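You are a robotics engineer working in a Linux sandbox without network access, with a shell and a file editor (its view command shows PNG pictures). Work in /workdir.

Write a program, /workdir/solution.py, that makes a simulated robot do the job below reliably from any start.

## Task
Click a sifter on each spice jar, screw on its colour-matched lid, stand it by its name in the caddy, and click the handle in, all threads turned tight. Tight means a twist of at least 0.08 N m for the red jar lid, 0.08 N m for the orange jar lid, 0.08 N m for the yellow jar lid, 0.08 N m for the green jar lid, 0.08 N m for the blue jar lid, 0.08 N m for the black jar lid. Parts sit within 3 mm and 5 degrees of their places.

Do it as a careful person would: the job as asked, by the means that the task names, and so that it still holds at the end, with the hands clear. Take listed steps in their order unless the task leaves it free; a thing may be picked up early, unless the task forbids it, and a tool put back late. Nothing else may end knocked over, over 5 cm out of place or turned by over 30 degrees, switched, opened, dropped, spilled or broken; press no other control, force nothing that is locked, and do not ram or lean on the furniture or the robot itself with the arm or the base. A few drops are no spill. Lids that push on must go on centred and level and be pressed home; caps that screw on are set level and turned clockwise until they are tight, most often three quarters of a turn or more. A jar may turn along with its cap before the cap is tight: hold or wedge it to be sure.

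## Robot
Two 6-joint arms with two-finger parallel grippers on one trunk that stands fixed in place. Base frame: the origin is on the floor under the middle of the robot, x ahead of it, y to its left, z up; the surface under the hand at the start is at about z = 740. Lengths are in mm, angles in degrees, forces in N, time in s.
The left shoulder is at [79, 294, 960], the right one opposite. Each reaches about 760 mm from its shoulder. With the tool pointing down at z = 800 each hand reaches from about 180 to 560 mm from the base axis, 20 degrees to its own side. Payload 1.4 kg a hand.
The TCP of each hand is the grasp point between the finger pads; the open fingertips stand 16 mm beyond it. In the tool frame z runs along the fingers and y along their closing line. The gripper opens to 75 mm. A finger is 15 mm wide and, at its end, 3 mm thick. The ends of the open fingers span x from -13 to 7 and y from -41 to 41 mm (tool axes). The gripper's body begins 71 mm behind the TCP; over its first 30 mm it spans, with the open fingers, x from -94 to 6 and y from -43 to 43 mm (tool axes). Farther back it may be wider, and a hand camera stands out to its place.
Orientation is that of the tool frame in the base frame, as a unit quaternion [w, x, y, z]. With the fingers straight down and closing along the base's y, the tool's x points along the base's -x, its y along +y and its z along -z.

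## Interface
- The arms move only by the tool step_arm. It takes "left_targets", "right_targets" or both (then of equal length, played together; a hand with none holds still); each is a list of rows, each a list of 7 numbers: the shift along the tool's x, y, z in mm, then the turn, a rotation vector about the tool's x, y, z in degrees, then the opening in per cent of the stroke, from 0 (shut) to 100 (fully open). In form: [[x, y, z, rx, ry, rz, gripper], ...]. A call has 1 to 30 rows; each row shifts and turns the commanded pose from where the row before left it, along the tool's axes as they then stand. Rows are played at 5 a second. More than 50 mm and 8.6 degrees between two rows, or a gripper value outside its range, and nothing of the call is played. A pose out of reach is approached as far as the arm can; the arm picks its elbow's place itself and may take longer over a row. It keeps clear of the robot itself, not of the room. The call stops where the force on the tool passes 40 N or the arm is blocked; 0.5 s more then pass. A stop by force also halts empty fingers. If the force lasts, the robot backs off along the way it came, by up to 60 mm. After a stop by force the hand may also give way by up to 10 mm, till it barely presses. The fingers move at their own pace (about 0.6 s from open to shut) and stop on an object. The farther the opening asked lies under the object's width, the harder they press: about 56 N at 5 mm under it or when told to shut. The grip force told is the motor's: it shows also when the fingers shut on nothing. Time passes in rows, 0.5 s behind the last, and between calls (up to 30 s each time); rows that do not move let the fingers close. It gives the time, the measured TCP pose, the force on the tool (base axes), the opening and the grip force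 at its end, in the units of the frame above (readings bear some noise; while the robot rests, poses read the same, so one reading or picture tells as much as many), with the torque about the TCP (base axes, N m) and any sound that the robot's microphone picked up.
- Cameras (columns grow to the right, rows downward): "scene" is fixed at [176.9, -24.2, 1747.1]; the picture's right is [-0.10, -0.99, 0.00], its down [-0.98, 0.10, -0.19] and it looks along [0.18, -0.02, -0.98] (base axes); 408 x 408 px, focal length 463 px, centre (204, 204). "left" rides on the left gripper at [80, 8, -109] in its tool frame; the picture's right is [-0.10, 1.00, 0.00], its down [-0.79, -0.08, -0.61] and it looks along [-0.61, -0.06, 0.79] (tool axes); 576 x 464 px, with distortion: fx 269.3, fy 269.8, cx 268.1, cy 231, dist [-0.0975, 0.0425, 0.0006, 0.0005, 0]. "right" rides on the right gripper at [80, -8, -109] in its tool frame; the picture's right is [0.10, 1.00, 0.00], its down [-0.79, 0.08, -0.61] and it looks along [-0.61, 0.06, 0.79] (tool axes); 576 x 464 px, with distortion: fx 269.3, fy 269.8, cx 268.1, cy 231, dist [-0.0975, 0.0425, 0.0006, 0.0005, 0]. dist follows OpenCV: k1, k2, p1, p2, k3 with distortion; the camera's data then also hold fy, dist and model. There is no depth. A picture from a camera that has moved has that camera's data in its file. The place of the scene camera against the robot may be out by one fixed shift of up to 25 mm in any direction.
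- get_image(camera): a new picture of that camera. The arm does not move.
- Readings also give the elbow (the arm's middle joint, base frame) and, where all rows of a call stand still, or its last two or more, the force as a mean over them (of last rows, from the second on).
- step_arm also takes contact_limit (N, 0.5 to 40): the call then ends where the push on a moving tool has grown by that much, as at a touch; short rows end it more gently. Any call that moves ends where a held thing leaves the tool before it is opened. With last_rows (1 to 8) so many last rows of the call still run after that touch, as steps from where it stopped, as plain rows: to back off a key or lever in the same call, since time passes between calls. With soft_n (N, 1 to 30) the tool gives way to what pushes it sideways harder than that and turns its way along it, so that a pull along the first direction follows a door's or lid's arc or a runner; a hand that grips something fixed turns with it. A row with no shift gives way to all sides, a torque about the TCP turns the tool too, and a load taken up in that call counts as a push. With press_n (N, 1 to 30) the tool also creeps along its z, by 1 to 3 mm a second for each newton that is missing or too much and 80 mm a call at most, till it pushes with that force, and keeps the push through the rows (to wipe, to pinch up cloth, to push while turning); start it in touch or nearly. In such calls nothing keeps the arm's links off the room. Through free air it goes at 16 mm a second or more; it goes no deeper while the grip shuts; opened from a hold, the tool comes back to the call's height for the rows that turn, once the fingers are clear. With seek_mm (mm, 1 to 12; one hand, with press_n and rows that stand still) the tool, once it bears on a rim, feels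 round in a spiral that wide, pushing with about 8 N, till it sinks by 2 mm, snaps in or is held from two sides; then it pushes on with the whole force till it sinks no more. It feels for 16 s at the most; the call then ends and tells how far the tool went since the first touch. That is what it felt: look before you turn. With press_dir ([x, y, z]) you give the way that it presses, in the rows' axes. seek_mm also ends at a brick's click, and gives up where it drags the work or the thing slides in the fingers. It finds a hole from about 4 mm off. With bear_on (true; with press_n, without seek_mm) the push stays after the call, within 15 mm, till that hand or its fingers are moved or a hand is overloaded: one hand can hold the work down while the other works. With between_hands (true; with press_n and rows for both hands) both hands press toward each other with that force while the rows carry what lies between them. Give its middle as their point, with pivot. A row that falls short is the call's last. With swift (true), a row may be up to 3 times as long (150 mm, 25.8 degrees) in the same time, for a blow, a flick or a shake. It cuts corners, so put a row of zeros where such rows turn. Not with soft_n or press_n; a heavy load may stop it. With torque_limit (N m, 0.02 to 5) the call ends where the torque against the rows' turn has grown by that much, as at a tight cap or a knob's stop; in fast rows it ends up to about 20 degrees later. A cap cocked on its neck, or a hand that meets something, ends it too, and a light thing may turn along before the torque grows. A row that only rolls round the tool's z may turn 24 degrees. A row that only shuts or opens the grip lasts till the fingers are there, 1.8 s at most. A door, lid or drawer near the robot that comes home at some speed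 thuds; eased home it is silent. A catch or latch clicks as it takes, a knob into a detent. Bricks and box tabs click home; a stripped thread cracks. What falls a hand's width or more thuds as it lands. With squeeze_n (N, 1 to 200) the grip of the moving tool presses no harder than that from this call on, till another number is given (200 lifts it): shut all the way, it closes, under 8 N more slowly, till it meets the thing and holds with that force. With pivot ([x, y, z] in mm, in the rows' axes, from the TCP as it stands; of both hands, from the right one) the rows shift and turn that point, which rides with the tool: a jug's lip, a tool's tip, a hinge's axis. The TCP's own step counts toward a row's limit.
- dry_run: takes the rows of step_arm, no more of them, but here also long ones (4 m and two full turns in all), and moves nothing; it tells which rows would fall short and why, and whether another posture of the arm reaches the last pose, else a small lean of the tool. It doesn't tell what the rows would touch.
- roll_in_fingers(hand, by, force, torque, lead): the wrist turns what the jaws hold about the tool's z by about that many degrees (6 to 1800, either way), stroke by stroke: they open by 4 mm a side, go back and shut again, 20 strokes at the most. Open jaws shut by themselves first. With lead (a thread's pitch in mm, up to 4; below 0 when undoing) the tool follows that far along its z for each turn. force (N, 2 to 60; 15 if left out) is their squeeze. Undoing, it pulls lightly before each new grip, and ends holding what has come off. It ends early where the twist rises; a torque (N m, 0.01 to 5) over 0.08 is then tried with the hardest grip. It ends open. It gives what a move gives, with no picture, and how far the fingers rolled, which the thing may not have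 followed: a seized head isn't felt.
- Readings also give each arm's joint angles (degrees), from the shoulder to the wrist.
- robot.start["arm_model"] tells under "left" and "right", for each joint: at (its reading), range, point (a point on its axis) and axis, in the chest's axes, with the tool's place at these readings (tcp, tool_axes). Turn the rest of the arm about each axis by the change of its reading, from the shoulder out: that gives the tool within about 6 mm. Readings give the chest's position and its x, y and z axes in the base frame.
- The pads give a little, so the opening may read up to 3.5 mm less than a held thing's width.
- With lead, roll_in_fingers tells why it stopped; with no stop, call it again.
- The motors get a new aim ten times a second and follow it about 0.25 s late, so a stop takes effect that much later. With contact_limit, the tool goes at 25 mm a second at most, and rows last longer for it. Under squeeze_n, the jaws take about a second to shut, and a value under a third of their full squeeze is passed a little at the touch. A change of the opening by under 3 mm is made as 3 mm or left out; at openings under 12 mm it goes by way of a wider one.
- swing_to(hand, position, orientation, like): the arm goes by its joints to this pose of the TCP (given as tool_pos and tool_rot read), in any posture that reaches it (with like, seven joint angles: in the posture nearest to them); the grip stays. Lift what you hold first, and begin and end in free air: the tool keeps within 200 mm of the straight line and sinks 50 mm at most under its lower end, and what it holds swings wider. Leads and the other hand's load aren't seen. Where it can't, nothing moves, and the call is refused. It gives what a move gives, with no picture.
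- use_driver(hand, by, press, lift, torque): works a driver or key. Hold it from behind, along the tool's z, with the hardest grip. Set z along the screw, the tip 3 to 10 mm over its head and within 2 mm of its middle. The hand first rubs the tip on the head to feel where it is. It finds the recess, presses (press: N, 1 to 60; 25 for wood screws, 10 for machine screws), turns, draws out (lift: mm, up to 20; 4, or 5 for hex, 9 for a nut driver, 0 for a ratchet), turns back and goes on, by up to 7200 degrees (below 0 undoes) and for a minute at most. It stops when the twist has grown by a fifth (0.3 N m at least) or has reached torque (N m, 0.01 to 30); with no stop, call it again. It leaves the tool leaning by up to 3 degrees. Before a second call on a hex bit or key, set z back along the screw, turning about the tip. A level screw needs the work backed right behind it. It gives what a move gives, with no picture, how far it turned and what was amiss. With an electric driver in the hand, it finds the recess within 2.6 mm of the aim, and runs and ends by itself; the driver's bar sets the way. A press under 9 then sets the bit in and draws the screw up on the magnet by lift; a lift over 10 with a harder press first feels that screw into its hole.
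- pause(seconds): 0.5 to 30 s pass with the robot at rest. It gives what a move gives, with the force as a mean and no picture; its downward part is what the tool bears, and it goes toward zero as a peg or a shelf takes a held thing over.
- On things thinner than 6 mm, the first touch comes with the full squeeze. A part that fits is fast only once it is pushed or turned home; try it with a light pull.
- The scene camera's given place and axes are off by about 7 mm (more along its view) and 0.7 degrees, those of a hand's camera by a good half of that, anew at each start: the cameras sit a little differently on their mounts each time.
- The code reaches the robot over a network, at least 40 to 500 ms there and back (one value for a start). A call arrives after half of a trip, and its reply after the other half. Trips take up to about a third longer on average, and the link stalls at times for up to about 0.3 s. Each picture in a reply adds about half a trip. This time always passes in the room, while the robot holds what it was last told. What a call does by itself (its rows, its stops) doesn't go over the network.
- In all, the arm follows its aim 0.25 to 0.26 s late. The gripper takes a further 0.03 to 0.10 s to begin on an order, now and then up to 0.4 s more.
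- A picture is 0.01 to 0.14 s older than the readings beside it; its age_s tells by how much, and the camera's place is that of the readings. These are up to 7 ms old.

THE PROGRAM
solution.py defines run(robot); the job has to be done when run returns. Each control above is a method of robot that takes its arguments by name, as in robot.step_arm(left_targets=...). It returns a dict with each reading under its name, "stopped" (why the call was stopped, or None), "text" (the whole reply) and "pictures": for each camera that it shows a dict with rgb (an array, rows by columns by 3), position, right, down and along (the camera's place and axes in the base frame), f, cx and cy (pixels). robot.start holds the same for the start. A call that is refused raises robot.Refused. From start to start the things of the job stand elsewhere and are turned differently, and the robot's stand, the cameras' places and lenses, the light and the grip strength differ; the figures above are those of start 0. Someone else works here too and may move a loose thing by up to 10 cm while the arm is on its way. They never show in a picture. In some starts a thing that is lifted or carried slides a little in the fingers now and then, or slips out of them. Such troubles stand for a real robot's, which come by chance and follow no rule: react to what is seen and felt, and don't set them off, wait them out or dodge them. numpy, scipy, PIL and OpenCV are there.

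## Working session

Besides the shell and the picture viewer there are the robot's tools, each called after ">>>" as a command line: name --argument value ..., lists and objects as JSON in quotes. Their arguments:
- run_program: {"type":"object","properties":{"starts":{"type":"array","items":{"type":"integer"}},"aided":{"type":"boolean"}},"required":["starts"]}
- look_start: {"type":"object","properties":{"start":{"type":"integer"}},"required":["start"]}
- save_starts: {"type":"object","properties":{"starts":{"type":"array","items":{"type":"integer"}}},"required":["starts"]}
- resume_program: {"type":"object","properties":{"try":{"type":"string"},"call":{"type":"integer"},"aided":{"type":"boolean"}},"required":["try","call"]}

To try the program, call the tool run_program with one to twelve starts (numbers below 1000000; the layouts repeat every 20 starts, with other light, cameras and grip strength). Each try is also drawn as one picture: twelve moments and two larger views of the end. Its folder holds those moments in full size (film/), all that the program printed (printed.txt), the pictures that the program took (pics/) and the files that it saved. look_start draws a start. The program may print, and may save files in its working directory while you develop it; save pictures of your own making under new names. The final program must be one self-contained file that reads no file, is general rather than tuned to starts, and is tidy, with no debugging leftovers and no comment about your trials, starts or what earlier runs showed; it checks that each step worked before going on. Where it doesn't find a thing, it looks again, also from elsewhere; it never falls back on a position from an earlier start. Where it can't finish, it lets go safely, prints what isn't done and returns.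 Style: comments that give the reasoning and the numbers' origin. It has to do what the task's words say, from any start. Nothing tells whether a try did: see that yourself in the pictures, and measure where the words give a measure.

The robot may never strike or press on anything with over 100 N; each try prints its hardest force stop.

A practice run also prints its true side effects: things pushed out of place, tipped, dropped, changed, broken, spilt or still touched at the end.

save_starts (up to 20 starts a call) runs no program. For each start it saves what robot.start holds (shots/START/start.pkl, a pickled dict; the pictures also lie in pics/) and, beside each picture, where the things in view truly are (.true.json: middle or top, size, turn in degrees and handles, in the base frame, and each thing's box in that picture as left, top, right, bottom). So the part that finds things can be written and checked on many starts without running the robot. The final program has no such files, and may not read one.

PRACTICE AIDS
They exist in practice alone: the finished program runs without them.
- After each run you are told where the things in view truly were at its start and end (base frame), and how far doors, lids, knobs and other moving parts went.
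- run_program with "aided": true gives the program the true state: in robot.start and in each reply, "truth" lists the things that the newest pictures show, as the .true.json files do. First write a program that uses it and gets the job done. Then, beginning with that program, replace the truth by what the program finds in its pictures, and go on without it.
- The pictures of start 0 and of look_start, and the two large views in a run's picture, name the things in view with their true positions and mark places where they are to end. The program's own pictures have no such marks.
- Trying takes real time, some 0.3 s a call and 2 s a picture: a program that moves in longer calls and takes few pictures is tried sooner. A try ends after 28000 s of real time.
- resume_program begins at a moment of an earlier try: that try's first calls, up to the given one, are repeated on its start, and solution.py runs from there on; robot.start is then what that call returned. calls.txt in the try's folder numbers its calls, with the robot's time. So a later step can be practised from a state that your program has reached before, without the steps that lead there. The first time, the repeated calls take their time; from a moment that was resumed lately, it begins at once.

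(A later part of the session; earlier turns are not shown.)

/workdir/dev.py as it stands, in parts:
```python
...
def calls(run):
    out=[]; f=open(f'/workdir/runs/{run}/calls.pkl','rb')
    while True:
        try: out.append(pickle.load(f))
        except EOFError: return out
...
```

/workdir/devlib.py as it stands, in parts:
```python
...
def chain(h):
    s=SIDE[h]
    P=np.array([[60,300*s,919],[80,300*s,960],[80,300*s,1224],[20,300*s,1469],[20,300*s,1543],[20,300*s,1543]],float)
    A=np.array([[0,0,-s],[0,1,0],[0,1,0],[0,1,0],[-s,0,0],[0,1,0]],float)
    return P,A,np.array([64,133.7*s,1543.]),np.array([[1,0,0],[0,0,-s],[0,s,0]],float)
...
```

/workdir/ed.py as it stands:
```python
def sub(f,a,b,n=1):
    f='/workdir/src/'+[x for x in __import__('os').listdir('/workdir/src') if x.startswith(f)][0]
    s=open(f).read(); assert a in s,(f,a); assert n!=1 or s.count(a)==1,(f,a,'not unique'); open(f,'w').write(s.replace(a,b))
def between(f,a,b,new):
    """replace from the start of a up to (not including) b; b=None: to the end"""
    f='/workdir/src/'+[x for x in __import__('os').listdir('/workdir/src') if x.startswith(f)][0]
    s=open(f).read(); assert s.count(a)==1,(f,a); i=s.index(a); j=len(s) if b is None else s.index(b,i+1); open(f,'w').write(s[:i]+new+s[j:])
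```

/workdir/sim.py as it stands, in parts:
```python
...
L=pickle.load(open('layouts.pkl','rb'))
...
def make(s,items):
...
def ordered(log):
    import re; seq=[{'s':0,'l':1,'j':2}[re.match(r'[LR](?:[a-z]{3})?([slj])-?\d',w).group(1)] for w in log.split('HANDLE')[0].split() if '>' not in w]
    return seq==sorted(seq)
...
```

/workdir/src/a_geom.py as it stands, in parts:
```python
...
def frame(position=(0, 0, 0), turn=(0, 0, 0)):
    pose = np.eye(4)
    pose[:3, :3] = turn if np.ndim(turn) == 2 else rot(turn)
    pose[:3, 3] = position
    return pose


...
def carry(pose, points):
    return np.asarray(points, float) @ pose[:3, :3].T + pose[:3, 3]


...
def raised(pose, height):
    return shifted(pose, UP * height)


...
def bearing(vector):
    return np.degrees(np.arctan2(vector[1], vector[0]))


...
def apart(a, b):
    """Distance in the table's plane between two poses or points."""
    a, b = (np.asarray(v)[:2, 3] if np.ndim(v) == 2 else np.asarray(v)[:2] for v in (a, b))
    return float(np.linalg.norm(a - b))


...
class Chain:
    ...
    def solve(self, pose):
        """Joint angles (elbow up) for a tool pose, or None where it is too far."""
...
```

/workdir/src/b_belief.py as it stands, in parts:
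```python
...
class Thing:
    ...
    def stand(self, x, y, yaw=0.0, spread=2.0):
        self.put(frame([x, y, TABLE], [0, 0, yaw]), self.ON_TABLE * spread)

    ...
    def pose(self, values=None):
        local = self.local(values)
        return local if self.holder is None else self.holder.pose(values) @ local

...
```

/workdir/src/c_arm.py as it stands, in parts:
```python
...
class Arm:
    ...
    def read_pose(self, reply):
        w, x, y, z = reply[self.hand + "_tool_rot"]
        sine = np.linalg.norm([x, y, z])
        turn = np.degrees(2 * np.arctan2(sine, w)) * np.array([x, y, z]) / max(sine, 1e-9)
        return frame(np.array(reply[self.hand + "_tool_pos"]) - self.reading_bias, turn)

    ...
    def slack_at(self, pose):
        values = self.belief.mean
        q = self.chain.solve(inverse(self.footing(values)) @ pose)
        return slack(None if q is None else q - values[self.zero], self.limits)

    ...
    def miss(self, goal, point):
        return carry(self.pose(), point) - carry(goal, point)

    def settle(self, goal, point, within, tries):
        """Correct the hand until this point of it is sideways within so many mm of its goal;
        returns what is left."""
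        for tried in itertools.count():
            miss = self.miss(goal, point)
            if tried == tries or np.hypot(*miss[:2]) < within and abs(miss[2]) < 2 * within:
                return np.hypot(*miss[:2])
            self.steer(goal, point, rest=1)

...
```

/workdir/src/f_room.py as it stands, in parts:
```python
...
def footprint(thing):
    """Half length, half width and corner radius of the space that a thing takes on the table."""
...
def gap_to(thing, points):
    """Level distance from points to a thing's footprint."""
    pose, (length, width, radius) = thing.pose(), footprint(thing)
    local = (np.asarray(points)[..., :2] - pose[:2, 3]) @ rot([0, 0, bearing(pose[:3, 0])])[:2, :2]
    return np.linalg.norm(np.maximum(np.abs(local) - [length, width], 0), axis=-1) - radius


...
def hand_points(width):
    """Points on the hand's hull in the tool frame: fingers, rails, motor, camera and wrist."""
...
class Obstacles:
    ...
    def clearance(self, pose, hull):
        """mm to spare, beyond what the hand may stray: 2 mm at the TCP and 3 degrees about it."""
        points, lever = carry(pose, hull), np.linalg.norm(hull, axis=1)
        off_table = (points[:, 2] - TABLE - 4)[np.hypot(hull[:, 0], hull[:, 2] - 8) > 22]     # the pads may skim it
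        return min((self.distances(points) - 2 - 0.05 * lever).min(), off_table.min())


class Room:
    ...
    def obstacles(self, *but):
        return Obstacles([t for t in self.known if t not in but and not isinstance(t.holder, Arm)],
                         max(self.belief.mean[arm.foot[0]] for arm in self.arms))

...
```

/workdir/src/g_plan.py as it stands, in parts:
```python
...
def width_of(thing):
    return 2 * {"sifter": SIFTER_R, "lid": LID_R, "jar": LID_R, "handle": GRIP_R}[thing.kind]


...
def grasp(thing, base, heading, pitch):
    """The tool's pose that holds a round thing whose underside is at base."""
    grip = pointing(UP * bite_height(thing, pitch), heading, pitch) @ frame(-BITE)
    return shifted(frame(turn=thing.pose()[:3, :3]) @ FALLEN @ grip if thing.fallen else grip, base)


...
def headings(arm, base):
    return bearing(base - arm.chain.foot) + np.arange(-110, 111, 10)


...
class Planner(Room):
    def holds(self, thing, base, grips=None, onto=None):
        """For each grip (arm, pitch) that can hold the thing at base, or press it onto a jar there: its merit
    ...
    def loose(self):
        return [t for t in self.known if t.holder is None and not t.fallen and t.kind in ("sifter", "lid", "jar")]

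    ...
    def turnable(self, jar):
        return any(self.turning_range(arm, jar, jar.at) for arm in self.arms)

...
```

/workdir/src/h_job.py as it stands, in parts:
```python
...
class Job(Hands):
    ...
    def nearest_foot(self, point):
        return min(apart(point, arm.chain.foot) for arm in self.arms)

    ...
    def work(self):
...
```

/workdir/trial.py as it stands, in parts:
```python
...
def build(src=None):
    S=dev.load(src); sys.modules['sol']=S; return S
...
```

```bash
cd /workdir && export OMP_NUM_THREADS=1 && cat > t61.py <<'E'
from dev import *
import trial
S=trial.build(); run,hand=sys.argv[1:3]; c=calls(run); ch=S.Chain(hand)
class A: reading_bias=np.zeros(3)
A.hand=hand
rp=lambda r:S.Arm.read_pose(A,r)
aim=rp(c[0][2]); last=-9
for n,(nm,kw,r) in enumerate(c[1:],1):
    if nm=='get_image' or 'refused' in r: continue
    if nm=='swing_to' and kw['hand']==hand: aim=rp({hand+'_tool_pos':kw['position'],hand+'_tool_rot':kw['orientation']}); print(n,'swing'); continue
    rows=kw.get(hand+'_targets')
    if r.get('stopped'): print(n,'STOP',r['stopped'][:60]); aim=rp(r); continue
    if any(w in r['text'] for w in ('reach','short','longer','clear of')): print(n,'TEXT',[l for l in r['text'].split('\n') if any(w in l for w in ('reach','short','longer','clear of'))],list(kw))
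    if rows:
        for row in rows: aim=aim@S.frame(row[:3],row[3:6])
        qa,qm=ch.solve(aim),ch.solve(rp(r))
        if int(sys.argv[3])<=n<=int(sys.argv[4]) and qa is not None: print(n,len(rows),np.round(qa-qm,2),np.round(qm))
E
python t61.py 040_start200 left 480 830 | tail -60
```

```text
559 1 [ 0.79 -1.71  3.08 -1.29 -0.5  -0.45] [58. 50. 42. 53. 90. -1.]
560 6 [ 0.65 -2.57  5.82 -2.57 -0.39 -0.32] [58. 50. 30. 61. 90. -1.]
561 30 [ 0.72  0.94 -1.02  0.62 -0.04 -0.59] [-51.  -1. 100.  77.  92.  -3.]
562 2 [ 0.72  0.9  -0.97  0.42 -0.12 -0.53] [-52.  -2. 101.  78.  92.  -4.]
581 21 [ 1.14 -0.48  1.7  -0.55 -0.24 -0.63] [45. 47. 48. 82. 89. -1.]
583 21 [ 0.86  1.03 -1.2   0.5  -0.07 -0.54] [-52.  -2. 101.  78.  92.  -3.]
614 25 [ 1.04 -0.17  1.22 -0.46 -0.55 -0.35] [ 54.  20. 112.   9.  90.  -0.]
616 8 [ 1.06 -0.2   1.44 -0.72 -0.9  -0.71] [ 54.  25. 116.   1.  91.  -1.]
617 6 [ 1.1  -1.25  1.34 -0.27 -0.34 -0.35] [ 54.  25. 116.   1.  91.  -0.]
618 5 [ 1.15 -1.21  1.26 -0.18 -0.21 -0.32] [ 54.  25. 116.   1.  91.  -1.]
619 1 [ 1.01 -1.21  1.29 -0.19 -0.25 -0.29] [ 54.  25. 116.   1.  91.  -1.]
620 2 [ 1.01 -1.21  1.29 -0.19 -0.25 -0.29] [ 54.  25. 116.   1.  91.  -1.]
621 9 [ 0.69 -0.37  0.18  0.55  0.15  0.21] [ 52.  16. 101.  24.  92.   1.]
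622 5 [ 0.66 -0.53  0.67  0.22 -0.23 -0.06] [ 52.  16. 100.  24.  92.   1.]
623 1 [ 0.69 -0.61  0.82 -0.02 -0.28 -0.07] [ 52.  16. 100.  24.  92.   1.]
624 6 [ 0.43 -1.91  0.28  0.44 -0.65 -0.53] [52. 16. 91. 33. 92.  1.]
625 24 [ 0.72  0.91 -0.99  0.47 -0.26 -0.82] [-52.  -2. 101.  78.  92.  -3.]
647 20 [ 1.06  0.02  0.69 -0.14 -0.3  -0.79] [39. 39. 62. 76. 90. -1.]
649 20 [ 0.66  0.55 -0.73  0.34 -0.24 -0.81] [-52.  -1. 101.  78.  92.  -3.]
670 23 [ 0.85 -0.21  1.38 -0.7  -0.63 -0.57] [ 45.  14. 120.   8.  90.  -0.]
672 8 [ 0.83  0.04  1.12 -0.38 -0.58 -1.01] [ 46.  19. 124.  -2.  90.  -0.]
673 6 [ 0.84 -0.29  1.14 -0.15 -0.64 -0.53] [ 46.  19. 124.  -2.  91.  -0.]
674 5 [ 0.67 -0.23  0.31  0.37 -1.01 -1.12] [ 46.  19. 124.  -1.  90.  -0.]
675 1 [ 0.65 -0.23  0.58 -0.14 -0.83 -0.86] [ 46.  19. 124.  -1.  90.  -1.]
676 2 [ 0.65 -0.23  0.58 -0.14 -0.83 -0.86] [ 46.  19. 124.  -1.  90.  -1.]
677 10 [ 0.44  0.26 -0.53  1.14 -1.   -1.12] [ 40.  12. 105.  24.  86.  -8.]
678 5 [ 0.55 -0.06  0.25  0.32 -0.91 -0.92] [ 40.  12. 104.  24.  86.  -8.]
679 1 [ 0.53  0.    0.22  0.39 -0.95 -0.93] [ 40.  12. 104.  24.  86.  -8.]
680 6 [ 0.52 -1.36 -0.06  0.53 -0.38 -0.65] [40. 12. 96. 33. 86. -8.]
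681 21 [ 0.82  0.98 -0.99  0.49  0.18 -0.27] [-52.  -1. 101.  78.  92.  -3.]
683 20 [ 1.04  0.06  0.27 -0.76 -0.17 -0.75] [41. 24. 86. 52. 89. -1.]
685 20 [ 0.92  0.75 -0.79  0.27  0.15 -0.62] [-52.  -1. 101.  78.  92.  -3.]
796 18 [ 0.26  0.18  0.44 -0.38 -0.5  -1.57] [ 19.  -9. 140.  27.  90.  -0.]
798 8 [-0.23  0.51  0.24  0.03 -0.68 -1.94] [ 19.  -3. 146.  14.  91.  -0.]
799 5 [-0.21  0.32  0.09  0.63 -0.67 -1.97] [ 19.  -3. 146.  14.  91.   0.]
800 4 [ 0.02  0.35  0.01  0.45 -0.53 -1.9 ] [ 19.  -3. 146.  14.  92.   0.]
801 1 [ 0.05  0.18  0.12  0.39 -0.58 -1.74] [ 19.  -3. 146.  14.  92.   0.]
802 2 [ 0.05  0.18  0.12  0.39 -0.58 -1.74] [ 19.  -3. 146.  14.  92.   0.]
803 22 [ 1.01 -1.2   1.52 -0.75 -0.79 -0.89] [ 41.  48.  45.  64.  83. -22.]
805 7 [ 1.17 -3.43  2.55 -2.04 -0.18 -0.38] [ 42.  55.  49.  54.  83. -21.]
807 3 [ 1.14 -2.82  2.34 -1.83 -0.19 -0.6 ] [ 42.  54.  53.  50.  83. -21.]
809 5 [ 1.16 -2.3   1.63 -0.83 -0.23 -0.46] [ 42.  54.  53.  50.  83. -21.]
810 5 [ 1.15 -2.28  1.94 -1.01 -0.27 -0.55] [ 42.  54.  52.  51.  83. -21.]
811 5 [ 1.17 -2.16  1.79 -0.88 -0.24 -0.52] [ 42.  54.  52.  51.  83. -21.]
812 5 [ 1.17 -2.    1.61 -0.93 -0.22 -0.51] [ 42.  54.  52.  51.  83. -21.]
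813 3 [ 1.08 -2.65  2.22 -1.71 -0.38 -0.56] [ 42.  54.  53.  50.  83. -21.]
815 5 [ 1.12 -2.4   1.96 -1.18 -0.25 -0.48] [ 42.  54.  53.  50.  83. -21.]
816 5 [ 1.11 -2.07  1.54 -0.83 -0.28 -0.55] [ 42.  54.  52.  50.  83. -21.]
817 5 [ 1.15 -2.06  1.59 -0.87 -0.24 -0.51] [ 42.  54.  52.  51.  83. -21.]
818 5 [ 1.14 -1.97  1.5  -0.95 -0.22 -0.54] [ 42.  54.  52.  51.  83. -21.]
819 3 [ 1.08 -2.71  2.74 -2.03 -0.31 -0.58] [ 42.  54.  52.  51.  83. -21.]
821 5 [ 1.16 -2.2   1.61 -0.85 -0.29 -0.5 ] [ 42.  54.  53.  50.  83. -21.]
822 5 [ 1.18 -2.09  1.55 -0.76 -0.27 -0.54] [ 43.  54.  53.  50.  83. -21.]
823 5 [ 1.18 -2.12  1.61 -0.8  -0.25 -0.54] [ 43.  54.  53.  50.  83. -21.]
824 5 [ 1.17 -2.09  1.65 -0.86 -0.25 -0.55] [ 43.  54.  52.  50.  83. -21.]
825 3 [ 1.07 -2.61  2.31 -1.49 -0.41 -0.43] [ 42.  54.  53.  50.  83. -21.]
827 5 [ 1.05 -2.09  1.31 -0.46 -0.21 -0.52] [ 42.  54.  54.  49.  83. -21.]
828 5 [ 1.01 -2.24  1.73 -0.84 -0.37 -0.53] [ 42.  54.  54.  49.  83. -21.]
829 5 [ 1.1  -2.1   1.39 -0.6  -0.12 -0.52] [ 42.  54.  54.  49.  83. -21.]
830 5 [ 1.05 -2.17  1.54 -0.74 -0.24 -0.52] [ 42.  54.  54.  49.  83. -21.]
```

```bash
cd /workdir && export OMP_NUM_THREADS=1 && python t61.py 040_start200 left 0 950 | awk '!/^[0-9]+ [0-9]+ \[/ || $2>=15' | cut -c1-170 | head -70
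```

```text
2 18 [-0.41 -0.75  0.3  -0.45 -0.14 -0.42] [-51.   0. 100.  80.  91.  -2.]
5 20 [ 0.26  0.41 -0.3  -0.32  0.42  0.38] [36. 15. 92. 68. 92. 31.]
11 18 [ 0.41  0.72 -0.57  0.38 -0.31 -0.26] [ 43.  28.  79.  68.  74. -30.]
13 23 [-0.21  0.44 -0.38  0.55  0.39  0.55] [ 41.  20.  90.  64. 104.  74.]
15 20 [-0.14 -0.29  0.05  0.71 -0.24 -0.56] [-52.  -1. 100.  78.  91.  -4.]
87 24 [ 0.41  0.51 -0.25 -0.21  0.22  0.2 ] [59. 27. 81. 69. 89. -1.]
97 24 [-0.19  0.73  0.4  -0.38  0.39 -0.21] [ 23.  26. 104.  60.  90.  -2.]
109 17 [-0.43 -0.71 -0.66  0.5  -0.05 -0.28] [-52.  -0. 100.  78.  92.  -4.]
253 27 [ 0.21  0.77 -0.47  0.29 -0.07 -0.38] [ 24.  43.  70.  65.  90. -57.]
260 19 [ 0.24 -0.98  0.21 -0.06 -0.1   0.4 ] [50. 40. 74. 63. 89. -1.]
277 30 [-0.19  0.37  0.59 -0.48 -0.06  0.11] [ 14.   5. 126.  46.  90.  90.]
290 30 [-0.14 -0.69  0.13  0.06  0.44  0.34] [ 15.  13. 127.  37.  90.  65.]
299 30 [-0.07 -0.9   0.54 -0.41  0.45  0.58] [ 15.  14. 127.  37.  90.  65.]
317 30 [-0.09 -0.76  0.28 -0.21 -0.04 -1.  ] [ 10.   9. 133.  36.  91.  65.]
330 16 [ 0.9   0.99 -1.83  0.41 -0.14 -0.74] [-53.  -1. 101.  78.  92.  -3.]
439 20 [ 1.13 -0.2   0.77 -0.01 -0.13 -1.09] [50. 35. 81. 61. 89. -1.]
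447 16 [ 0.14 -0.45 -0.04 -0.31 -1.12 -1.29] [  4.  14. 116.  20.  85. -12.]
456 25 [ 1.13 -1.77  1.4  -0.42 -0.27 -0.47] [ 57.  17. 110.  21.  90.  -0.]
464 30 [ 0.77  0.85 -1.57  0.51  0.1  -0.69] [-52.  -2. 101.  78.  92.  -3.]
549 30 [ 1.14 -0.26  1.14 -0.87 -0.37 -0.2 ] [56. 48. 62. 39. 90. -1.]
561 30 [ 0.72  0.94 -1.02  0.62 -0.04 -0.59] [-51.  -1. 100.  77.  92.  -3.]
581 21 [ 1.14 -0.48  1.7  -0.55 -0.24 -0.63] [45. 47. 48. 82. 89. -1.]
583 21 [ 0.86  1.03 -1.2   0.5  -0.07 -0.54] [-52.  -2. 101.  78.  92.  -3.]
614 25 [ 1.04 -0.17  1.22 -0.46 -0.55 -0.35] [ 54.  20. 112.   9.  90.  -0.]
625 24 [ 0.72  0.91 -0.99  0.47 -0.26 -0.82] [-52.  -2. 101.  78.  92.  -3.]
647 20 [ 1.06  0.02  0.69 -0.14 -0.3  -0.79] [39. 39. 62. 76. 90. -1.]
649 20 [ 0.66  0.55 -0.73  0.34 -0.24 -0.81] [-52.  -1. 101.  78.  92.  -3.]
670 23 [ 0.85 -0.21  1.38 -0.7  -0.63 -0.57] [ 45.  14. 120.   8.  90.  -0.]
681 21 [ 0.82  0.98 -0.99  0.49  0.18 -0.27] [-52.  -1. 101.  78.  92.  -3.]
683 20 [ 1.04  0.06  0.27 -0.76 -0.17 -0.75] [41. 24. 86. 52. 89. -1.]
685 20 [ 0.92  0.75 -0.79  0.27  0.15 -0.62] [-52.  -1. 101.  78.  92.  -3.]
796 18 [ 0.26  0.18  0.44 -0.38 -0.5  -1.57] [ 19.  -9. 140.  27.  90.  -0.]
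803 22 [ 1.01 -1.2   1.52 -0.75 -0.79 -0.89] [ 41.  48.  45.  64.  83. -22.]
869 17 [ 1.06  0.6   2.61 -2.92 -0.4  -0.56] [ 43.  52.  57.  46.  83. -21.]
882 20 [ 1.06 -0.17  4.06 -4.   -0.42 -0.62] [ 43.  54.  54.  48.  83. -21.]
889 16 [ 1.03  0.23  3.41 -4.42 -0.28 -0.57] [ 43.  52.  57.  47.  83. -21.]
898 24 [ 0.75  0.94 -1.92  0.52 -0.18 -0.72] [-52.  -2. 102.  78.  92.  -3.]
921 30 [ 0.95  0.58  0.28 -0.57 -0.89 -1.04] [ 21.  28.  87.  38. 100. -74.]
929 16 [ 1.11 -0.92  1.18 -0.52  0.13 -0.22] [ 45.  40.  49.  66. 102. -64.]
946 30 [ 0.8   0.66 -0.84  0.37 -0.2  -0.1 ] [-51.  -1. 101.  78.  92.  -4.]
```

```bash
cd /workdir && export OMP_NUM_THREADS=1 && python t61.py 040_start200 left 288 332 | cut -c1-170; awk -F'[][|]' '$2>=296 && $2<=331' runs/040_start200/log.txt | sed 's/\.0,/,/g; s/\.0\]/]/g; s/  */ /g; s/ cpu.*//' | cut -c1-150; python - <<'E'
from dev import *
import re,collections
c=calls('040_start200')
for n in range(300,331):
    nm,kw,r=c[n]
    if nm=='step_arm':
        print(n,[l for l in r['text'].split('\n') if not re.match(r'(clock|left_|right_|chest|left joints|right joints)',l)],round(r['clock']-c[n-1][2].get('clock',0),1),len(kw.get('left_targets',[])))
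E
```

```text
288 4 [ 0.08 -0.15  0.02  0.07  0.15 -0.3 ] [ 33.  10. 131.  37.  90. -92.]
289 1 [ 0.08 -0.17  0.05  0.06  0.15 -0.3 ] [ 33.  10. 131.  37.  90. -92.]
290 30 [-0.14 -0.69  0.13  0.06  0.44  0.34] [ 15.  13. 127.  37.  90.  65.]
291 9 [-0.34 -0.7   0.31 -0.23 -0.02  0.24] [ 15.  10. 131.  37.  91.  90.]
292 1 [-0.11 -0.63  0.16 -0.21  0.23  0.31] [ 14.  10. 131.  37.  90.  90.]
293 2 [-0.11 -0.63  0.16 -0.21  0.23  0.31] [ 14.  10. 131.  37.  90.  90.]
294 13 [ 0.39  2.22  0.87 -1.55  0.99 -0.7 ] [ 19.  18. 121.  39.  90.  27.]
295 13 [ 0.51  0.93  1.92 -2.03 -1.2  -0.59] [ 28.  18. 121.  39.  90. -31.]
296 13 [ 0.25  1.01  1.86  0.58 -2.32 -0.5 ] [ 33.  10. 131.  36.  89. -92.]
297 4 [-0.09 -0.25  0.03  0.05 -0.22 -0.32] [ 33.  10. 131.  36.  90. -92.]
298 1 [-0.03 -0.24  0.02  0.06 -0.22 -0.31] [ 33.  10. 131.  36.  90. -92.]
299 30 [-0.07 -0.9   0.54 -0.41  0.45  0.58] [ 15.  14. 127.  37.  90.  65.]
300 9 [-0.01 -0.83  0.48 -0.23  0.26  0.57] [ 14.  10. 131.  36.  90.  89.]
301 4 [ 0.25 -0.07 -0.2   0.33  0.05  0.3 ] [ 15.  10. 131.  37.  90.  90.]
302 3 [ 0.37 -0.08 -0.18 -0.34  0.15 -0.  ] [ 15.  10. 131.  37.  90.  89.]
303 1 [ 0.29 -0.06 -0.16 -0.31  0.05  0.01] [ 15.  10. 131.  37.  90.  89.]
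304 2 [ 0.29 -0.06 -0.16 -0.31  0.05  0.01] [ 15.  10. 131.  37.  90.  89.]
305 6 [ 0.07  5.17  3.09 -1.4   6.02 -1.21] [ 15.  14. 128.  37.  90.  71.]
306 6 [ 0.36  4.88  3.28 -3.19  5.19 -0.88] [ 16.  16. 125.  38.  90.  52.]
307 6 [ 0.3   4.97  2.91 -4.44  3.36 -1.45] [ 18.  18. 122.  39.  90.  34.]
308 6 [ 0.69  4.82  2.8  -5.27  1.42 -1.83] [ 21.  19. 120.  39.  91.  17.]
309 6 [ 0.4   4.57  2.83 -5.53 -0.29 -1.74] [ 23.  19. 121.  39.  90.  -1.]
310 6 [ 0.23  4.31  2.91 -5.17 -2.56 -1.73] [ 26.  17. 123.  38.  90. -18.]
311 6 [ 0.46  3.99  3.18 -4.26 -4.23 -1.48] [ 28.  15. 126.  38.  90. -36.]
312 6 [ 0.57  3.8   3.34 -2.75 -5.66 -1.4 ] [ 29.  12. 130.  37.  90. -54.]
313 6 [ 0.55  4.49  3.89 -0.69 -7.44 -1.57] [ 30.   9. 135.  36.  90. -74.]
314 6 [ 0.12  3.92  4.47  2.43 -7.86 -3.24] [ 29.   5. 139.  35.  90. -93.]
315 4 [ 0.04 -0.32  0.41 -0.01 -0.96 -2.26] [ 29.   4. 138.  35.  91. -94.]
316 1 [-0.03 -0.35  0.44 -0.02 -0.97 -2.33] [ 29.   4. 138.  35.  91. -94.]
317 30 [-0.09 -0.76  0.28 -0.21 -0.04 -1.  ] [ 10.   9. 133.  36.  91.  65.]
318 8 [-0.01 -0.27  0.05 -0.15 -0.04 -0.9 ] [  9.   6. 137.  35.  91.  85.]
319 4 [ 0.3   0.41 -0.15  0.22 -0.01 -1.74] [  9.   6. 137.  35.  91.  86.]
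320 4 [ 0.41 -0.13 -0.06  0.02  0.01 -1.81] [  9.   6. 137.  35.  91.  86.]
321 1 [ 0.34  0.02 -0.18 -0.09 -0.07 -1.72] [ 10.   6. 137.  35.  91.  85.]
322 2 [ 0.34  0.02 -0.18 -0.09 -0.07 -1.72] [ 10.   6. 137.  35.  91.  85.]
323 6 [ 0.5   5.17  3.25 -2.23  6.43 -2.75] [ 10.   9. 134.  36.  91.  67.]
324 6 [ 0.66  5.27  3.21 -3.68  4.76 -3.13] [ 11.  12. 131.  36.  91.  49.]
325 6 [ 0.63  5.02  3.41 -5.01  3.33 -3.38] [ 14.  14. 129.  36.  91.  32.]
326 4 [ 0.38  0.17 -0.25 -0.   -0.05 -2.68] [ 14.  13. 128.  36.  91.  31.]
327 1 [ 0.36  0.14 -0.22 -0.01 -0.03 -1.78] [ 14.  13. 128.  36.  91.  31.]
328 6 [ 0.06 -0.52 -0.82  0.62  0.05 -1.39] [ 13.   7. 124.  47.  91.  31.]
330 16 [ 0.9   0.99 -1.83  0.41 -0.14 -0.74] [-53.  -1. 101.  78.  92.  -3.]
[296|590] bear F=10 miss [ 0.4 2. -0.3] z=62.3 hd=-122 ft [ 2.2 -0.6 8.4] tq=0.030 w=44.9 
[297|591] bear F=0 miss [-0.4 1.7 -0.1] z=62.2 hd=-123 ft [0. 0.4 0.4] tq=0.030 w=44.9 
[302|604] settled [-0.8 0.8 0.3] rot [0.1 0.4 0. ]
[304|606] clasped w=44.1 local [-0.5 -0. 21.3]
[305|608] bear F=26 miss [-0.4 0.6 0.3] z=62.6 hd=58 ft [ 0.6 -0.2 25.4] tq=0.000 w=44.1 
[306|610] bear F=26 miss [-0.1 0.8 0. ] z=62.2 hd=38 ft [-0.4 -0.5 26.1] tq=0.050 w=44.1 
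[307|612] bear F=26 miss [-0.8 1.5 -0.2] z=61.8 hd=18 ft [-0.4 0.2 25.3] tq=0.090 w=44.1 
[308|613] bear F=26 miss [-2.5 4.4 -0.8] z=61.2 hd=-1 ft [-0.5 0.8 24.2] tq=0.190 w=44.1 
[309|615] bear F=26 miss [-3.5 3.1 -0.4] z=61.6 hd=-21 ft [-1.1 0.4 23.7] tq=0.100 w=44.1 
[310|617] bear F=26 miss [-3.5 3.8 -0.1] z=61.9 hd=-42 ft [ 0.3 0.2 23.4] tq=0.110 w=44.1 
[311|619] bear F=26 miss [-2.8 5. 0.2] z=62.2 hd=-62 ft [ 0.4 -0.2 24.2] tq=0.070 w=44.1 
[312|620] bear F=26 miss [-2.3 5.9 0.3] z=62.3 hd=-81 ft [ 0.8 0.7 23. ] tq=0.060 w=44.1 
[313|622] bear F=31 miss [-2.8 6.2 -1.5] z=60.5 hd=-101 ft [ 0.9 0.7 27.1] tq=0.110 w=44.1 
[314|624] bear F=31 miss [-0.8 3.7 -2.1] z=59.9 hd=-120 ft [ 0.3 0.6 26.1] tq=0.110 w=44.1 
[315|626] bear F=0 miss [1.5 2.5 1.9] z=61.8 hd=-121 ft [ 0. -0.9 2.4] tq=0.040 w=44.1 
[320|638] settled [1.1 1. 0.4] rot [ 0.6 -0.2 1.3]
[322|641] clasped w=44.7 local [ 0.2 0. 21.5]
[323|643] bear F=31 miss [-1.9 2.5 -2.1] z=59.9 hd=60 ft [-1.5 1.2 28.8] tq=0.120 w=44.7 
[324|644] bear F=31 miss [ 1. 2.8 -1.8] z=60.2 hd=40 ft [ 0.4 1.6 28.5] tq=0.150 w=44.7 
[325|646] bear F=31 miss [ 1.9 0.7 -1.3] z=60.7 hd=20 ft [-0.6 0.4 28.9] tq=0.180 w=44.7 
[326|648] bear F=0 miss [-0.2 0.4 1. ] z=61.7 hd=20 ft [ 0.1 -0.5 0.7] tq=0.070 w=44.7 
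[329|650] pic 75 left n=4 sup=0.94 dhand [-1.8 -0.5 -0.2]
[329|650] --- next (plan 1.6s)
[329|650] shift black lid [288. -96. 740.] 
[329|650] pick R black lid -12 -10.2
300 [] 2.4 9
301 [] 1.4 4
302 [] 1.2 3
303 [] 1.5 1
304 [] 1.0 2
305 [] 1.8 6
306 [] 1.8 6
307 [] 1.8 6
308 [] 1.8 6
309 [] 1.8 6
310 [] 1.8 6
311 [] 1.8 6
312 [] 1.8 6
313 [] 1.9 6
314 [] 1.8 6
315 [] 1.4 4
316 [] 1.0 1
317 [] 6.6 30
318 [] 2.2 8
319 [] 1.5 4
320 [] 1.3 4
321 [] 1.6 1
322 [] 1.0 2
323 [] 1.8 6
324 [] 1.8 6
325 [] 1.8 6
326 [] 1.4 4
327 [] 1.1 1
328 [] 1.8 6
330 [] 656.3 16
```

```bash
cd /workdir && export OMP_NUM_THREADS=1 && cat > t62.py <<'E'
import glob,re,numpy as np
allm=[]
for f in sorted(glob.glob('runs/0[234][0-9]_*/log.txt')):
    if int(f[5:8])<27: continue
    m=[(int(a),np.array(b.split(),float)) for a,b in re.findall(r'\[(\d+)\|\d+\]   settled \[(.*?)\]',open(f).read())]
    if not m: continue
    h=np.array([np.hypot(*b[:2]) for a,b in m]); allm+=list(h)
    print(f[5:-8],len(h),'med %.2f'%np.median(h),[(a,round(x,1)) for (a,b),x in zip(m,h.tolist()) if x>2.2][:12])
print(np.percentile(allm,[50,90,95,99]))
E
python t62.py
```

```text
027_start84 59 med 0.70 []
027_start85 61 med 0.70 [(136, 2.2)]
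027_start86 59 med 0.54 []
027_start87 70 med 0.65 []
027_start88 63 med 0.58 [(143, 2.3), (334, 2.7)]
027_start89 65 med 0.57 []
027_start90 69 med 0.51 [(183, 2.6)]
027_start91 60 med 0.51 [(29, 2.3)]
027_start92 59 med 0.61 []
027_start93 59 med 0.54 []
027_start94 60 med 0.54 [(43, 2.2)]
027_start95 60 med 0.62 [(42, 5.6), (296, 3.1)]
031_start96 2 med 0.67 []
032_start201 81 med 0.63 []
032_start202 73 med 0.61 []
032_start204 79 med 0.61 [(644, 2.2)]
032_start205 70 med 0.51 [(531, 4.5)]
032_start207 79 med 0.61 []
032_start208 66 med 0.57 [(632, 2.9), (645, 2.4)]
032_start210 74 med 0.60 [(93, 2.4), (158, 3.0), (583, 2.9), (638, 2.5)]
032_start213 72 med 0.58 []
032_start214 80 med 0.67 [(229, 2.5)]
032_start216 66 med 0.62 [(56, 2.5)]
032_start219 70 med 0.62 []
039_start214 7 med 0.95 []
040_start200 81 med 0.71 [(436, 2.6), (453, 4.9), (554, 7.3), (618, 4.6), (812, 4.6), (818, 4.0), (824, 4.9), (830, 4.1), (840, 4.0), (846, 3.8), (852, 5.2), (858, 3.8)]
040_start220 65 med 0.58 [(30, 3.2)]
040_start221 85 med 0.72 [(828, 2.5)]
040_start222 71 med 0.58 [(184, 3.9), (797, 2.8)]
040_start223 69 med 0.61 [(258, 3.4), (459, 2.4), (711, 2.6), (780, 4.1)]
040_start224 68 med 0.54 []
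040_start225 64 med 0.54 [(548, 2.4)]
040_start226 68 med 0.54 []
040_start227 72 med 0.55 [(594, 2.8)]
040_start228 68 med 0.54 [(132, 2.4)]
040_start229 71 med 0.54 [(136, 2.6)]
040_start78 76 med 0.61 [(67, 3.9), (237, 2.5), (957, 3.8)]
[0.6        1.08166538 1.5        2.78026669]
```

```bash
cd /workdir && export OMP_NUM_THREADS=1 && python - <<'E'
from ed import *
sub('c_','''            if tried == tries or np.hypot(*miss[:2]) < within and abs(miss[2]) < 2 * within:
                return np.hypot(*miss[:2])
''','''            aside = np.hypot(*miss[:2])
            if tried == tries or aside < within and abs(miss[2]) < 2 * within:
                self.aim_is_sure &= aside < 3       # friction leaves about 1 mm; with more, the aim may be off
                return aside
''')
E
cat sim.py simall.sh
```

```text
"""offline planner test: perfect arms, no pictures"""
from dev import *
S=load(); globals().update({k:v for k,v in S.__dict__.items() if not k.startswith('__')})
L=pickle.load(open('layouts.pkl','rb'))
class Seen:
    support={}
    def sees(s,t): return True
def send(a,aims,rest=0,**o):
    a.rows=getattr(a,'rows',0)+len(aims)+rest+3
    if aims: a.set_angles(a.target if a.lift<0 else aims[-1]-GIVE*a.effort(aims[-1])); 
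    if not a.held: a.width=a.opening*.75
    a.heard='snap'
def follow(a,path,rest=0):
    a.rows=getattr(a,'rows',0)+len(path)+rest+3
    if path: a.set_angles(path[-1])
    if not a.held: a.width=a.opening*.75
    return np.zeros(6),np.zeros(6)
def bear(a,poses,forces,point,rest=0):
    a.lift_point=point; a.lift=-forces[-1]; follow(a,a.angles_along(poses),rest); a.heard='snap'
Arm.send=send; Arm.follow=follow; Arm.bear=bear
class J(Job):
    def look(s,a): s.pics+=1; return Seen()
    def look_from_above(s): return type('x',(),{'view':type('y',(),{})})
    def map_table(s,v): s.bare=s.bare0
    def clasp(s,a,t):
        g=a.grip; a.grip=lambda *k,**o:None; a.send=lambda *k,**o:None; a.width=width_of(t)-1.5; a.opening=0; Job.clasp(s,a,t); del a.grip,a.send
    def turn_lid(s,a,jar,span):
        lid=a.held; jar.turned=480; s.log+='/%d'%(span[1]-span[0]); a.glide([s.aimed(a,lid.at,h) for h in np.arange(span[1],span[0],-7)]); jar.fast=True; s.let_go(a,40)
    def pick(s,a,t,p,h): s.log+=' %s%s%s%d'%(a.hand[0].upper(),(t.colour or '')[:3],t.kind[0],p); Job.pick(s,a,t,p,h)
    def set_down(s,a,p,h): s.log+='>(%d,%d)'%tuple(p[:2]); Job.set_down(s,a,p,h)
    def fit_handle(s,a,grip,seat):
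        f=grip[:3,2]; s.log+=' HANDLE %s tilt %d az %d'%(a.hand,np.degrees(np.arccos(-f[2])),bearing(f)); Job.fit_handle(s,a,grip,seat)
def make(s,items):
    st=pickle.load(open(f'shots/{s}/start.pkl','rb')); j=J(type('r',(),{'start':st,'Refused':KeyError})); j.log=''; j.pics=0
    for k,c,p,yaw in items: next(t for t in j.things if t.kind==k and t.colour==c and t.rough is None).stand(*p,yaw)
    for t in j.things:
        if t.rough is None:
            free=np.min([gap_to(o,GRID) for o in j.known],0); d=np.linalg.norm(GRID-([300,-60] if t.kind=='sifter' else [290,200]),axis=-1)+1000*(free<45); t.stand(*GRID[np.unravel_index(d.argmin(),d.shape)])
    m=np.zeros(GRID.shape[:2],np.uint8); pts=[t.at[:2] for t in j.known]; lo=min(t.at[0] for t in j.sifters); pts.append(np.array([lo+20,min(t.at[1] for t in j.jars)-30]))
    cv2.fillConvexPoly(m,cv2.convexHull(np.array([(p-GRID[0,0])[::-1]/CELL for p in pts],np.int32)),1); j.bare0=m>0
    return j
def ordered(log):
    import re; seq=[{'s':0,'l':1,'j':2}[re.match(r'[LR](?:[a-z]{3})?([slj])-?\d',w).group(1)] for w in log.split('HANDLE')[0].split() if '>' not in w]
    return seq==sorted(seq)
if __name__=='__main__':
  for s in map(int,sys.argv[1:]):
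    j=make(s,L[s]); t=time.time()
    try: j.work()
    except StopIteration: pass
    print(s,'%.0fs'%(time.time()-t),'robot %.0fs'%(sum(a.rows for a in j.arms)/5),'pics',j.pics,'DONE' if j.handle.fast else 'LEFT %s'%[str(x) for x in j.jars if x.holder is None],'' if ordered(j.log) else 'ORDER',j.log,flush=True)
export OMP_NUM_THREADS=1; python sim.py 0 1 2 3 4 5 6 7 8 9 > /tmp/s1.txt 2>&1 & python sim.py 10 11 12 13 14 15 16 17 18 19 > /tmp/s2.txt 2>&1; wait; cat /tmp/s1.txt /tmp/s2.txt | cut -c1-${1:-420}
```

```bash
cd /workdir && export OMP_NUM_THREADS=1 && sed -i 's/def look_from_above(s): return type(.x.,(),{.view.:type(.y.,(),{})})/def look_from_above(s,v): return type("x",(),{"view":type("y",(),{})})\n    def view_from_above(s): return type("v",(),{"patch":lambda *a:None})()/' sim.py && cat > simr.py <<'E'
"""offline planner on shuffled layouts: things jittered, the caddy turned anew"""
from sim import *
import io, contextlib
def shuffled(seed):
    rng=np.random.default_rng(seed); s=seed%20; j=make(s,L[s])
    turn=frame([450,-60,0])@frame([*rng.uniform(-15,15,2),0],[0,0,rng.uniform(-8,8)])@frame([-450,60,0])
    far=max(j.nearest_foot(t.at) for t in j.loose())
    for t in [j.caddy,j.stand]+j.loose():
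        p=turn@t.pose(); t.stand(*p[:2,3],bearing(p[:3,0]))
    def edge(t):
        l,w,r=footprint(t); a=np.linspace(0,2*np.pi,40); c=np.c_[np.cos(a),np.sin(a)]
        return carry(t.pose(),np.c_[np.clip(c*300,[-l,-w],[l,w])+r*c,np.zeros(40)])
    movers=[j.caddy,j.stand]+j.loose()
    for t in movers*2:
        old=t.at[:2].copy(),bearing(t.pose()[:3,0])
        for _ in range(30):
            t.stand(*(old[0]+rng.uniform(-22,22,2)*(0.5 if t in movers[:2] else 1)),rng.uniform(-180,180) if t is j.caddy else old[1]+rng.uniform(-15,15))
            if t.at[0]>190 and j.nearest_foot(t.at)<max(far,640) and min(gap_to(o,edge(t)).min() for o in movers if o is not t)>14: break
        else: t.stand(*old[0],old[1])
    return make(s,[(t.kind,t.colour,t.at[:2],bearing(t.pose()[:3,0])) for t in movers])
if __name__=='__main__':
  for seed in range(int(sys.argv[1]),int(sys.argv[2])):
    j=shuffled(seed); t=time.time(); out=io.StringIO()
    with contextlib.redirect_stdout(out): j.work()
    msg=out.getvalue().split('\n')
    print(seed,'%.0fs'%(time.time()-t),'DONE' if j.handle.fast else 'LEFT','' if ordered(j.log) else 'ORDER',len(j.log.split()),sorted(set(m for m in msg if m and 'is done' not in m)),flush=True)
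E
(timeout 560 python simr.py 100 120 > /tmp/r1.txt 2>&1 & timeout 560 python simr.py 120 140 > /tmp/r2.txt 2>&1; wait); cat /tmp/r1.txt /tmp/r2.txt | cut -c1-260
```

```text
100 30s DONE  31 []
101 36s DONE  32 []
102 35s DONE  32 []
103 26s DONE  29 []
104 33s DONE  32 []
105 32s LEFT  24 ["Not done: the blue jar lacks its tight lid, place in the caddy; the handle isn't clicked in."]
106 27s DONE  30 []
107 33s DONE  32 []
108 21s DONE  30 []
109 40s DONE  32 []
110 28s DONE  32 []
111 36s DONE  32 []
112 26s DONE  30 []
113 35s DONE  32 []
114 31s DONE  33 []
115 35s DONE  32 []
116 38s LEFT  24 ["Not done: the black jar lacks its tight lid, place in the caddy; the handle isn't clicked in."]
120 24s DONE  29 []
121 30s DONE  31 []
122 34s DONE  32 []
123 39s DONE  30 []
124 27s LEFT  21 ["Not done: the black jar lacks its sifter, tight lid, place in the caddy; the handle isn't clicked in."]
125 26s LEFT  22 ["Not done: the blue jar lacks its tight lid, place in the caddy; the handle isn't clicked in."]
126 28s DONE  30 []
127 26s DONE  31 []
128 21s DONE  30 []
129 49s DONE  33 []
130 26s DONE  31 []
131 33s DONE  30 []
132 23s DONE  30 []
133 35s DONE  32 []
134 40s DONE  33 []
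135 28s DONE  31 []
136 34s DONE  33 []
137 23s DONE  29 []
```

```bash
cd /workdir && export OMP_NUM_THREADS=1 && cat > simr2.py <<'E'
from simr import *
for seed in map(int,sys.argv[1:]):
    j=shuffled(seed); j.work(); print(seed,j.log)
    print('  caddy',j.caddy.at[:2],'%.0f'%bearing(j.caddy.pose()[:3,0]),'stand',j.stand.at[:2],'%.0f'%bearing(j.stand.pose()[:3,0]))
    for t in j.loose():
        h=j.holds(t,t.at); print('  ',t,t.at[:2],[round(apart(t.at,a.chain.foot)) for a in j.arms],[(a.hand[0],p) for a,p in h],'turnable' if t.kind=='jar' and j.turnable(t) else '')
        if not h:
            hull=hand_points(width_of(t)+SPARE); ob=j.obstacles(t); a=min(j.arms,key=lambda a:apart(t.at,a.chain.foot))
            for p in PITCHES+(55,60): print('      ',p,[(round(min(a.slack_at(g),a.slack_at(raised(g,35)))),round(ob.clearance(g,hull))) for hd in headings(a,t.at)[7:16] for g in [grasp(t,t.at,hd,p)]])
E
(python simr2.py 105 116 > /tmp/r1.txt 2>&1 & python simr2.py 124 125 > /tmp/r2.txt 2>&1; wait); cat /tmp/r1.txt /tmp/r2.txt | cut -c1-330
```

```text
Not done: the blue jar lacks its tight lid, place in the caddy; the handle isn't clicked in.
105  Rblaj0>(264,-336) Roraj0>(264,-156) Rbluj0>(264,-252) Rs0 Rs10 Rs0 Rs20 Rs0 Ls20 Lgrel28>(336,-12) Lblal35>(300,-84) Lredl45>(312,48) Loral50>(420,12) Lyell10>(384,72) Rblal0/180 Rredl0/200 Rgrel0/200 Ryell0/200 Roral0/160 Ryelj28 Rblaj28 Roraj20 Rredj0 Rgrej0
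  caddy [ 510.54 -102.29] 30 stand [722.48 -82.88] 53
   blue jar [ 263.82 -252.03] [588, 209] [('l', 28), ('l', 35), ('l', 40), ('l', 45), ('l', 50), ('r', 0), ('r', 10), ('r', 20), ('r', 28), ('r', 35), ('r', 40), ('r', 45), ('r', 50), ('r', -12)] turnable
   blue lid [667.56 -36.33] [694, 662] [] 
       0 [(-90, -12), (-90, -15), (-90, -16), (-90, -14), (-90, -15), (-90, -16), (-90, -10), (-90, -7), (-90, -7)]
       10 [(-90, -16), (-90, -16), (-90, -14), (-90, -13), (-90, -15), (-90, -14), (-90, -10), (-90, -7), (-90, -10)]
       20 [(-90, -16), (-90, -15), (-90, -16), (-90, -15), (-90, -16), (-90, -16), (-90, -11), (-90, -7), (-90, -13)]
       28 [(-90, -16), (-90, -23), (-90, -23), (-90, -23), (-90, -16), (-90, -14), (-90, -14), (-90, -13), (-90, -12)]
       35 [(-90, -12), (-90, -20), (-90, -22), (-90, -20), (-90, -21), (-90, -27), (-90, -29), (-90, -14), (-90, -13)]
       40 [(-90, -9), (-90, -27), (-90, -23), (-90, -18), (-90, -21), (-90, -29), (-90, -30), (-90, -13), (-90, -12)]
       45 [(-90, -9), (-90, -27), (4, -24), (8, -17), (9, -20), (8, -29), (4, -28), (-90, -15), (-90, -13)]
       50 [(-90, -9), (7, -25), (12, -25), (14, -16), (15, -20), (14, -28), (12, -27), (7, -15), (-90, -15)]
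       -12 [(-90, -15), (-90, -16), (-90, -15), (-90, -16), (-90, -16), (-90, -15), (-90, -12), (-90, -6), (-90, -3)]
       55 [(5, -9), (13, -23), (17, -28), (19, -18), (19, -20), (19, -27), (17, -27), (13, -13), (5, -18)]
       60 [(10, -22), (16, -26), (20, -26), (22, -22), (23, -22), (22, -28), (20, -28), (16, -22), (10, -22)]
Not done: the black jar lacks its tight lid, place in the caddy; the handle isn't clicked in.
116  Ryelj10>(396,-192) Rredj20>(300,-216) Rblaj20>(420,-96) Lgrej40>(264,324) Ls-12 Rs-12 Rs-12 Rs-12 Rs0 Rs0 Lblul0>(264,36) Lgrel0/190 Lredl20>(288,-48) Loral0>(276,120) Ryell-12>(240,-96) Rblul0/200 Rredl0/200 Roral0/200 Ryell0/200 Rbluj28 Lgrej0 Ryelj0 Roraj20 Rredj28
  caddy [417.06  78.68] -87 stand [509.93 275.4 ] 76
   black jar [419.95 -96.03] [535, 414] [('l', 20), ('l', 28), ('l', 35), ('l', 40), ('l', 45), ('l', 50), ('l', -12), ('r', 0), ('r', 10), ('r', 20), ('r', 28), ('r', 35), ('r', 40), ('r', 45), ('r', 50), ('r', -12)] turnable
   black lid [191.13 305.3 ] [131, 619] [] 
       0 [(15, -14), (16, -32), (17, -46), (17, -50), (17, -48), (17, -50), (17, -46), (16, -32), (15, -14)]
       10 [(8, -13), (8, -31), (8, -53), (8, -73), (8, -71), (8, -73), (8, -53), (8, -31), (8, -13)]
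       20 [(1, -12), (0, -32), (-1, -52), (-1, -69), (-1, -71), (-1, -69), (-1, -52), (0, -32), (1, -12)]
       28 [(-3, -22), (-5, -31), (-7, -51), (-8, -73), (-9, -75), (-8, -73), (-7, -51), (-5, -31), (-3, -22)]
       35 [(-5, -30), (-9, -41), (-12, -51), (-14, -71), (-14, -69), (-14, -71), (-12, -51), (-9, -41), (-5, -30)]
       40 [(-6, -36), (-11, -46), (-15, -62), (-16, -74), (-15, -73), (-16, -74), (-15, -62), (-11, -46), (-6, -36)]
       45 [(-5, -40), (-12, -45), (-17, -66), (-50, -71), (-67, -73), (-50, -71), (-17, -66), (-12, -45), (-5, -40)]
       50 [(-3, -44), (-10, -45), (-90, -67), (-74, -70), (-87, -72), (-74, -70), (-90, -67), (-10, -45), (-3, -44)]
       -12 [(25, -9), (27, -19), (28, -24), (28, -24), (28, -22), (28, -24), (28, -24), (27, -19), (25, -9)]
       55 [(1, -46), (-7, -45), (-16, -65), (-77, -69), (-96, -71), (-77, -69), (-16, -65), (-7, -45), (1, -46)]
       60 [(-7, -48), (-2, -49), (-9, -65), (-33, -69), (-102, -71), (-35, -69), (-9, -65), (-2, -49), (-7, -48)]
Not done: the black jar lacks its sifter, tight lid, place in the caddy; the handle isn't clicked in.
124  Rbluj20>(384,-360) Rgrej35>(288,-324) Rredj35>(300,-420) Rs0 Rs20 Rs0 Rs28 Rs10 Ryell0/200 Rgrel0/200 Rblul35>(324,-96) Rblul0/200 Lredl0>(288,-84) Loral28>(348,-168) Rredl0/200 Roral0/200 Roraj20 Rredj20 Ryelj28 Rbluj0 Rgrej0
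  caddy [474.92 -49.8 ] 105 stand [603.89 158.11] 128
   black jar [ 774.96 -309.3 ] [939, 715] [] 
       0 [(-90, 55), (-90, 55), (-90, 55), (-90, 55), (-90, 55), (-90, 55), (-90, 55), (-90, 55), (-90, 55)]
       10 [(-90, 59), (-90, 59), (-90, 59), (-90, 59), (-90, 59), (-90, 59), (-90, 59), (-90, 59), (-90, 59)]
       20 [(-90, 62), (-90, 62), (-90, 62), (-90, 62), (-90, 62), (-90, 62), (-90, 62), (-90, 62), (-90, 62)]
       28 [(-90, 65), (-90, 65), (-90, 65), (-90, 65), (-90, 65), (-90, 65), (-90, 65), (-90, 65), (-90, 65)]
       35 [(-90, 63), (-90, 63), (-90, 63), (-90, 63), (-90, 63), (-90, 63), (-90, 63), (-90, 63), (-90, 63)]
       40 [(-90, 61), (-90, 61), (-90, 61), (-90, 61), (-90, 61), (-90, 61), (-90, 61), (-90, 61), (-90, 61)]
       45 [(-90, 50), (-90, 50), (-90, 50), (-90, 50), (-90, 50), (-90, 50), (-90, 50), (-90, 50), (-90, 50)]
       50 [(-90, 37), (-90, 37), (-90, 37), (-90, 37), (-90, 37), (-90, 37), (-90, 37), (-90, 37), (-90, 37)]
       -12 [(-90, 50), (-90, 50), (-90, 50), (-90, 50), (-90, 50), (-90, 50), (-90, 50), (-90, 50), (-90, 50)]
       55 [(-90, 24), (-90, 24), (-90, 24), (-90, 24), (-90, 24), (-90, 24), (-90, 24), (-90, 24), (-90, 24)]
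       60 [(-90, 11), (-90, 11), (0, 11), (6, 11), (7, 11), (6, 11), (0, 11), (-90, 11), (-90, 11)]
   black lid [250.31 179.08] [225, 515] [('l', 0), ('l', 10), ('l', 20), ('l', 28), ('l', 35), ('l', 40), ('l', 45), ('l', 50), ('l', -12), ('r', 10), ('r', 20), ('r', 28), ('r', 35), ('r', 40), ('r', 45), ('r', 50), ('r', -12)] 
   sifter [327.11   1.91] [400, 403] [('l', 0), ('l', 10), ('l', 20), ('l', 28), ('l', 35), ('l', 40), ('l', 45), ('l', -12), ('r', 0), ('r', 10), ('r', 20), ('r', 28), ('r', 35), ('r', 40), ('r', 45), ('r', -12)] 
Not done: the blue jar lacks its tight lid, place in the caddy; the handle isn't clicked in.
125  Rblaj0>(276,-372) Rs0 Rs0 Rs0 Rs20 Rs0 Rs28 Lgrel28>(360,-36) Lblal28>(348,-132) Lredl45>(288,-72) Loral50>(300,0) Lyell10>(372,60) Rredl0/200 Rgrel0/200 Rblal0/180 Roral0/180 Ryell0/200 Rgrej28 Rblaj20 Rredj10 Roraj0 Ryelj0
  caddy [ 512.04 -118.42] -92 stand [731.06 -75.72] 57
   blue jar [ 347.64 -301.44] [667, 288] [('l', 45), ('l', 50), ('r', 0), ('r', 10), ('r', 20), ('r', 28), ('r', 35), ('r', 40), ('r', 45), ('r', 50), ('r', -12)] turnable
   blue lid [674.83 -23.33] [695, 674] [] 
       0 [(-90, -17), (-90, -15), (-90, -16), (-90, -15), (-90, -16), (-90, -15), (-90, -5), (-90, -4), (-90, -3)]
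       10 [(-90, -17), (-90, -15), (-90, -16), (-90, -15), (-90, -14), (-90, -12), (-90, -7), (-90, -4), (-90, -5)]
       20 [(-90, -16), (-90, -18), (-90, -18), (-90, -17), (-90, -18), (-90, -14), (-90, -9), (-90, -3), (-90, -7)]
       28 [(-90, -8), (-90, -14), (-90, -23), (-90, -22), (-90, -23), (-90, -13), (-90, -10), (-90, -4), (-90, -8)]
       35 [(-90, 5), (-90, -10), (-90, -31), (-90, -29), (-90, -31), (-90, -13), (-90, -8), (-90, -6), (-90, -7)]
       40 [(-90, 5), (-90, -9), (-90, -28), (-90, -30), (-90, -28), (-90, -10), (-90, -8), (-90, -5), (-90, -8)]
       45 [(-90, 4), (-90, -9), (-90, -25), (0, -27), (2, -25), (0, -9), (-90, -9), (-90, -9), (-90, -9)]
       50 [(-90, 0), (-1, -10), (7, -23), (10, -25), (11, -23), (10, -10), (7, -10), (-1, -10), (-90, -10)]
       -12 [(-90, -16), (-90, -14), (-90, -12), (-90, -12), (-90, -13), (-90, -12), (-90, -8), (-90, -3), (-90, -1)]
       55 [(-90, -9), (8, -10), (13, -23), (15, -24), (16, -22), (15, -10), (13, -10), (8, -10), (-90, -10)]
       60 [(5, -22), (13, -22), (17, -23), (19, -25), (20, -23), (19, -22), (17, -22), (13, -22), (5, -22)]
```

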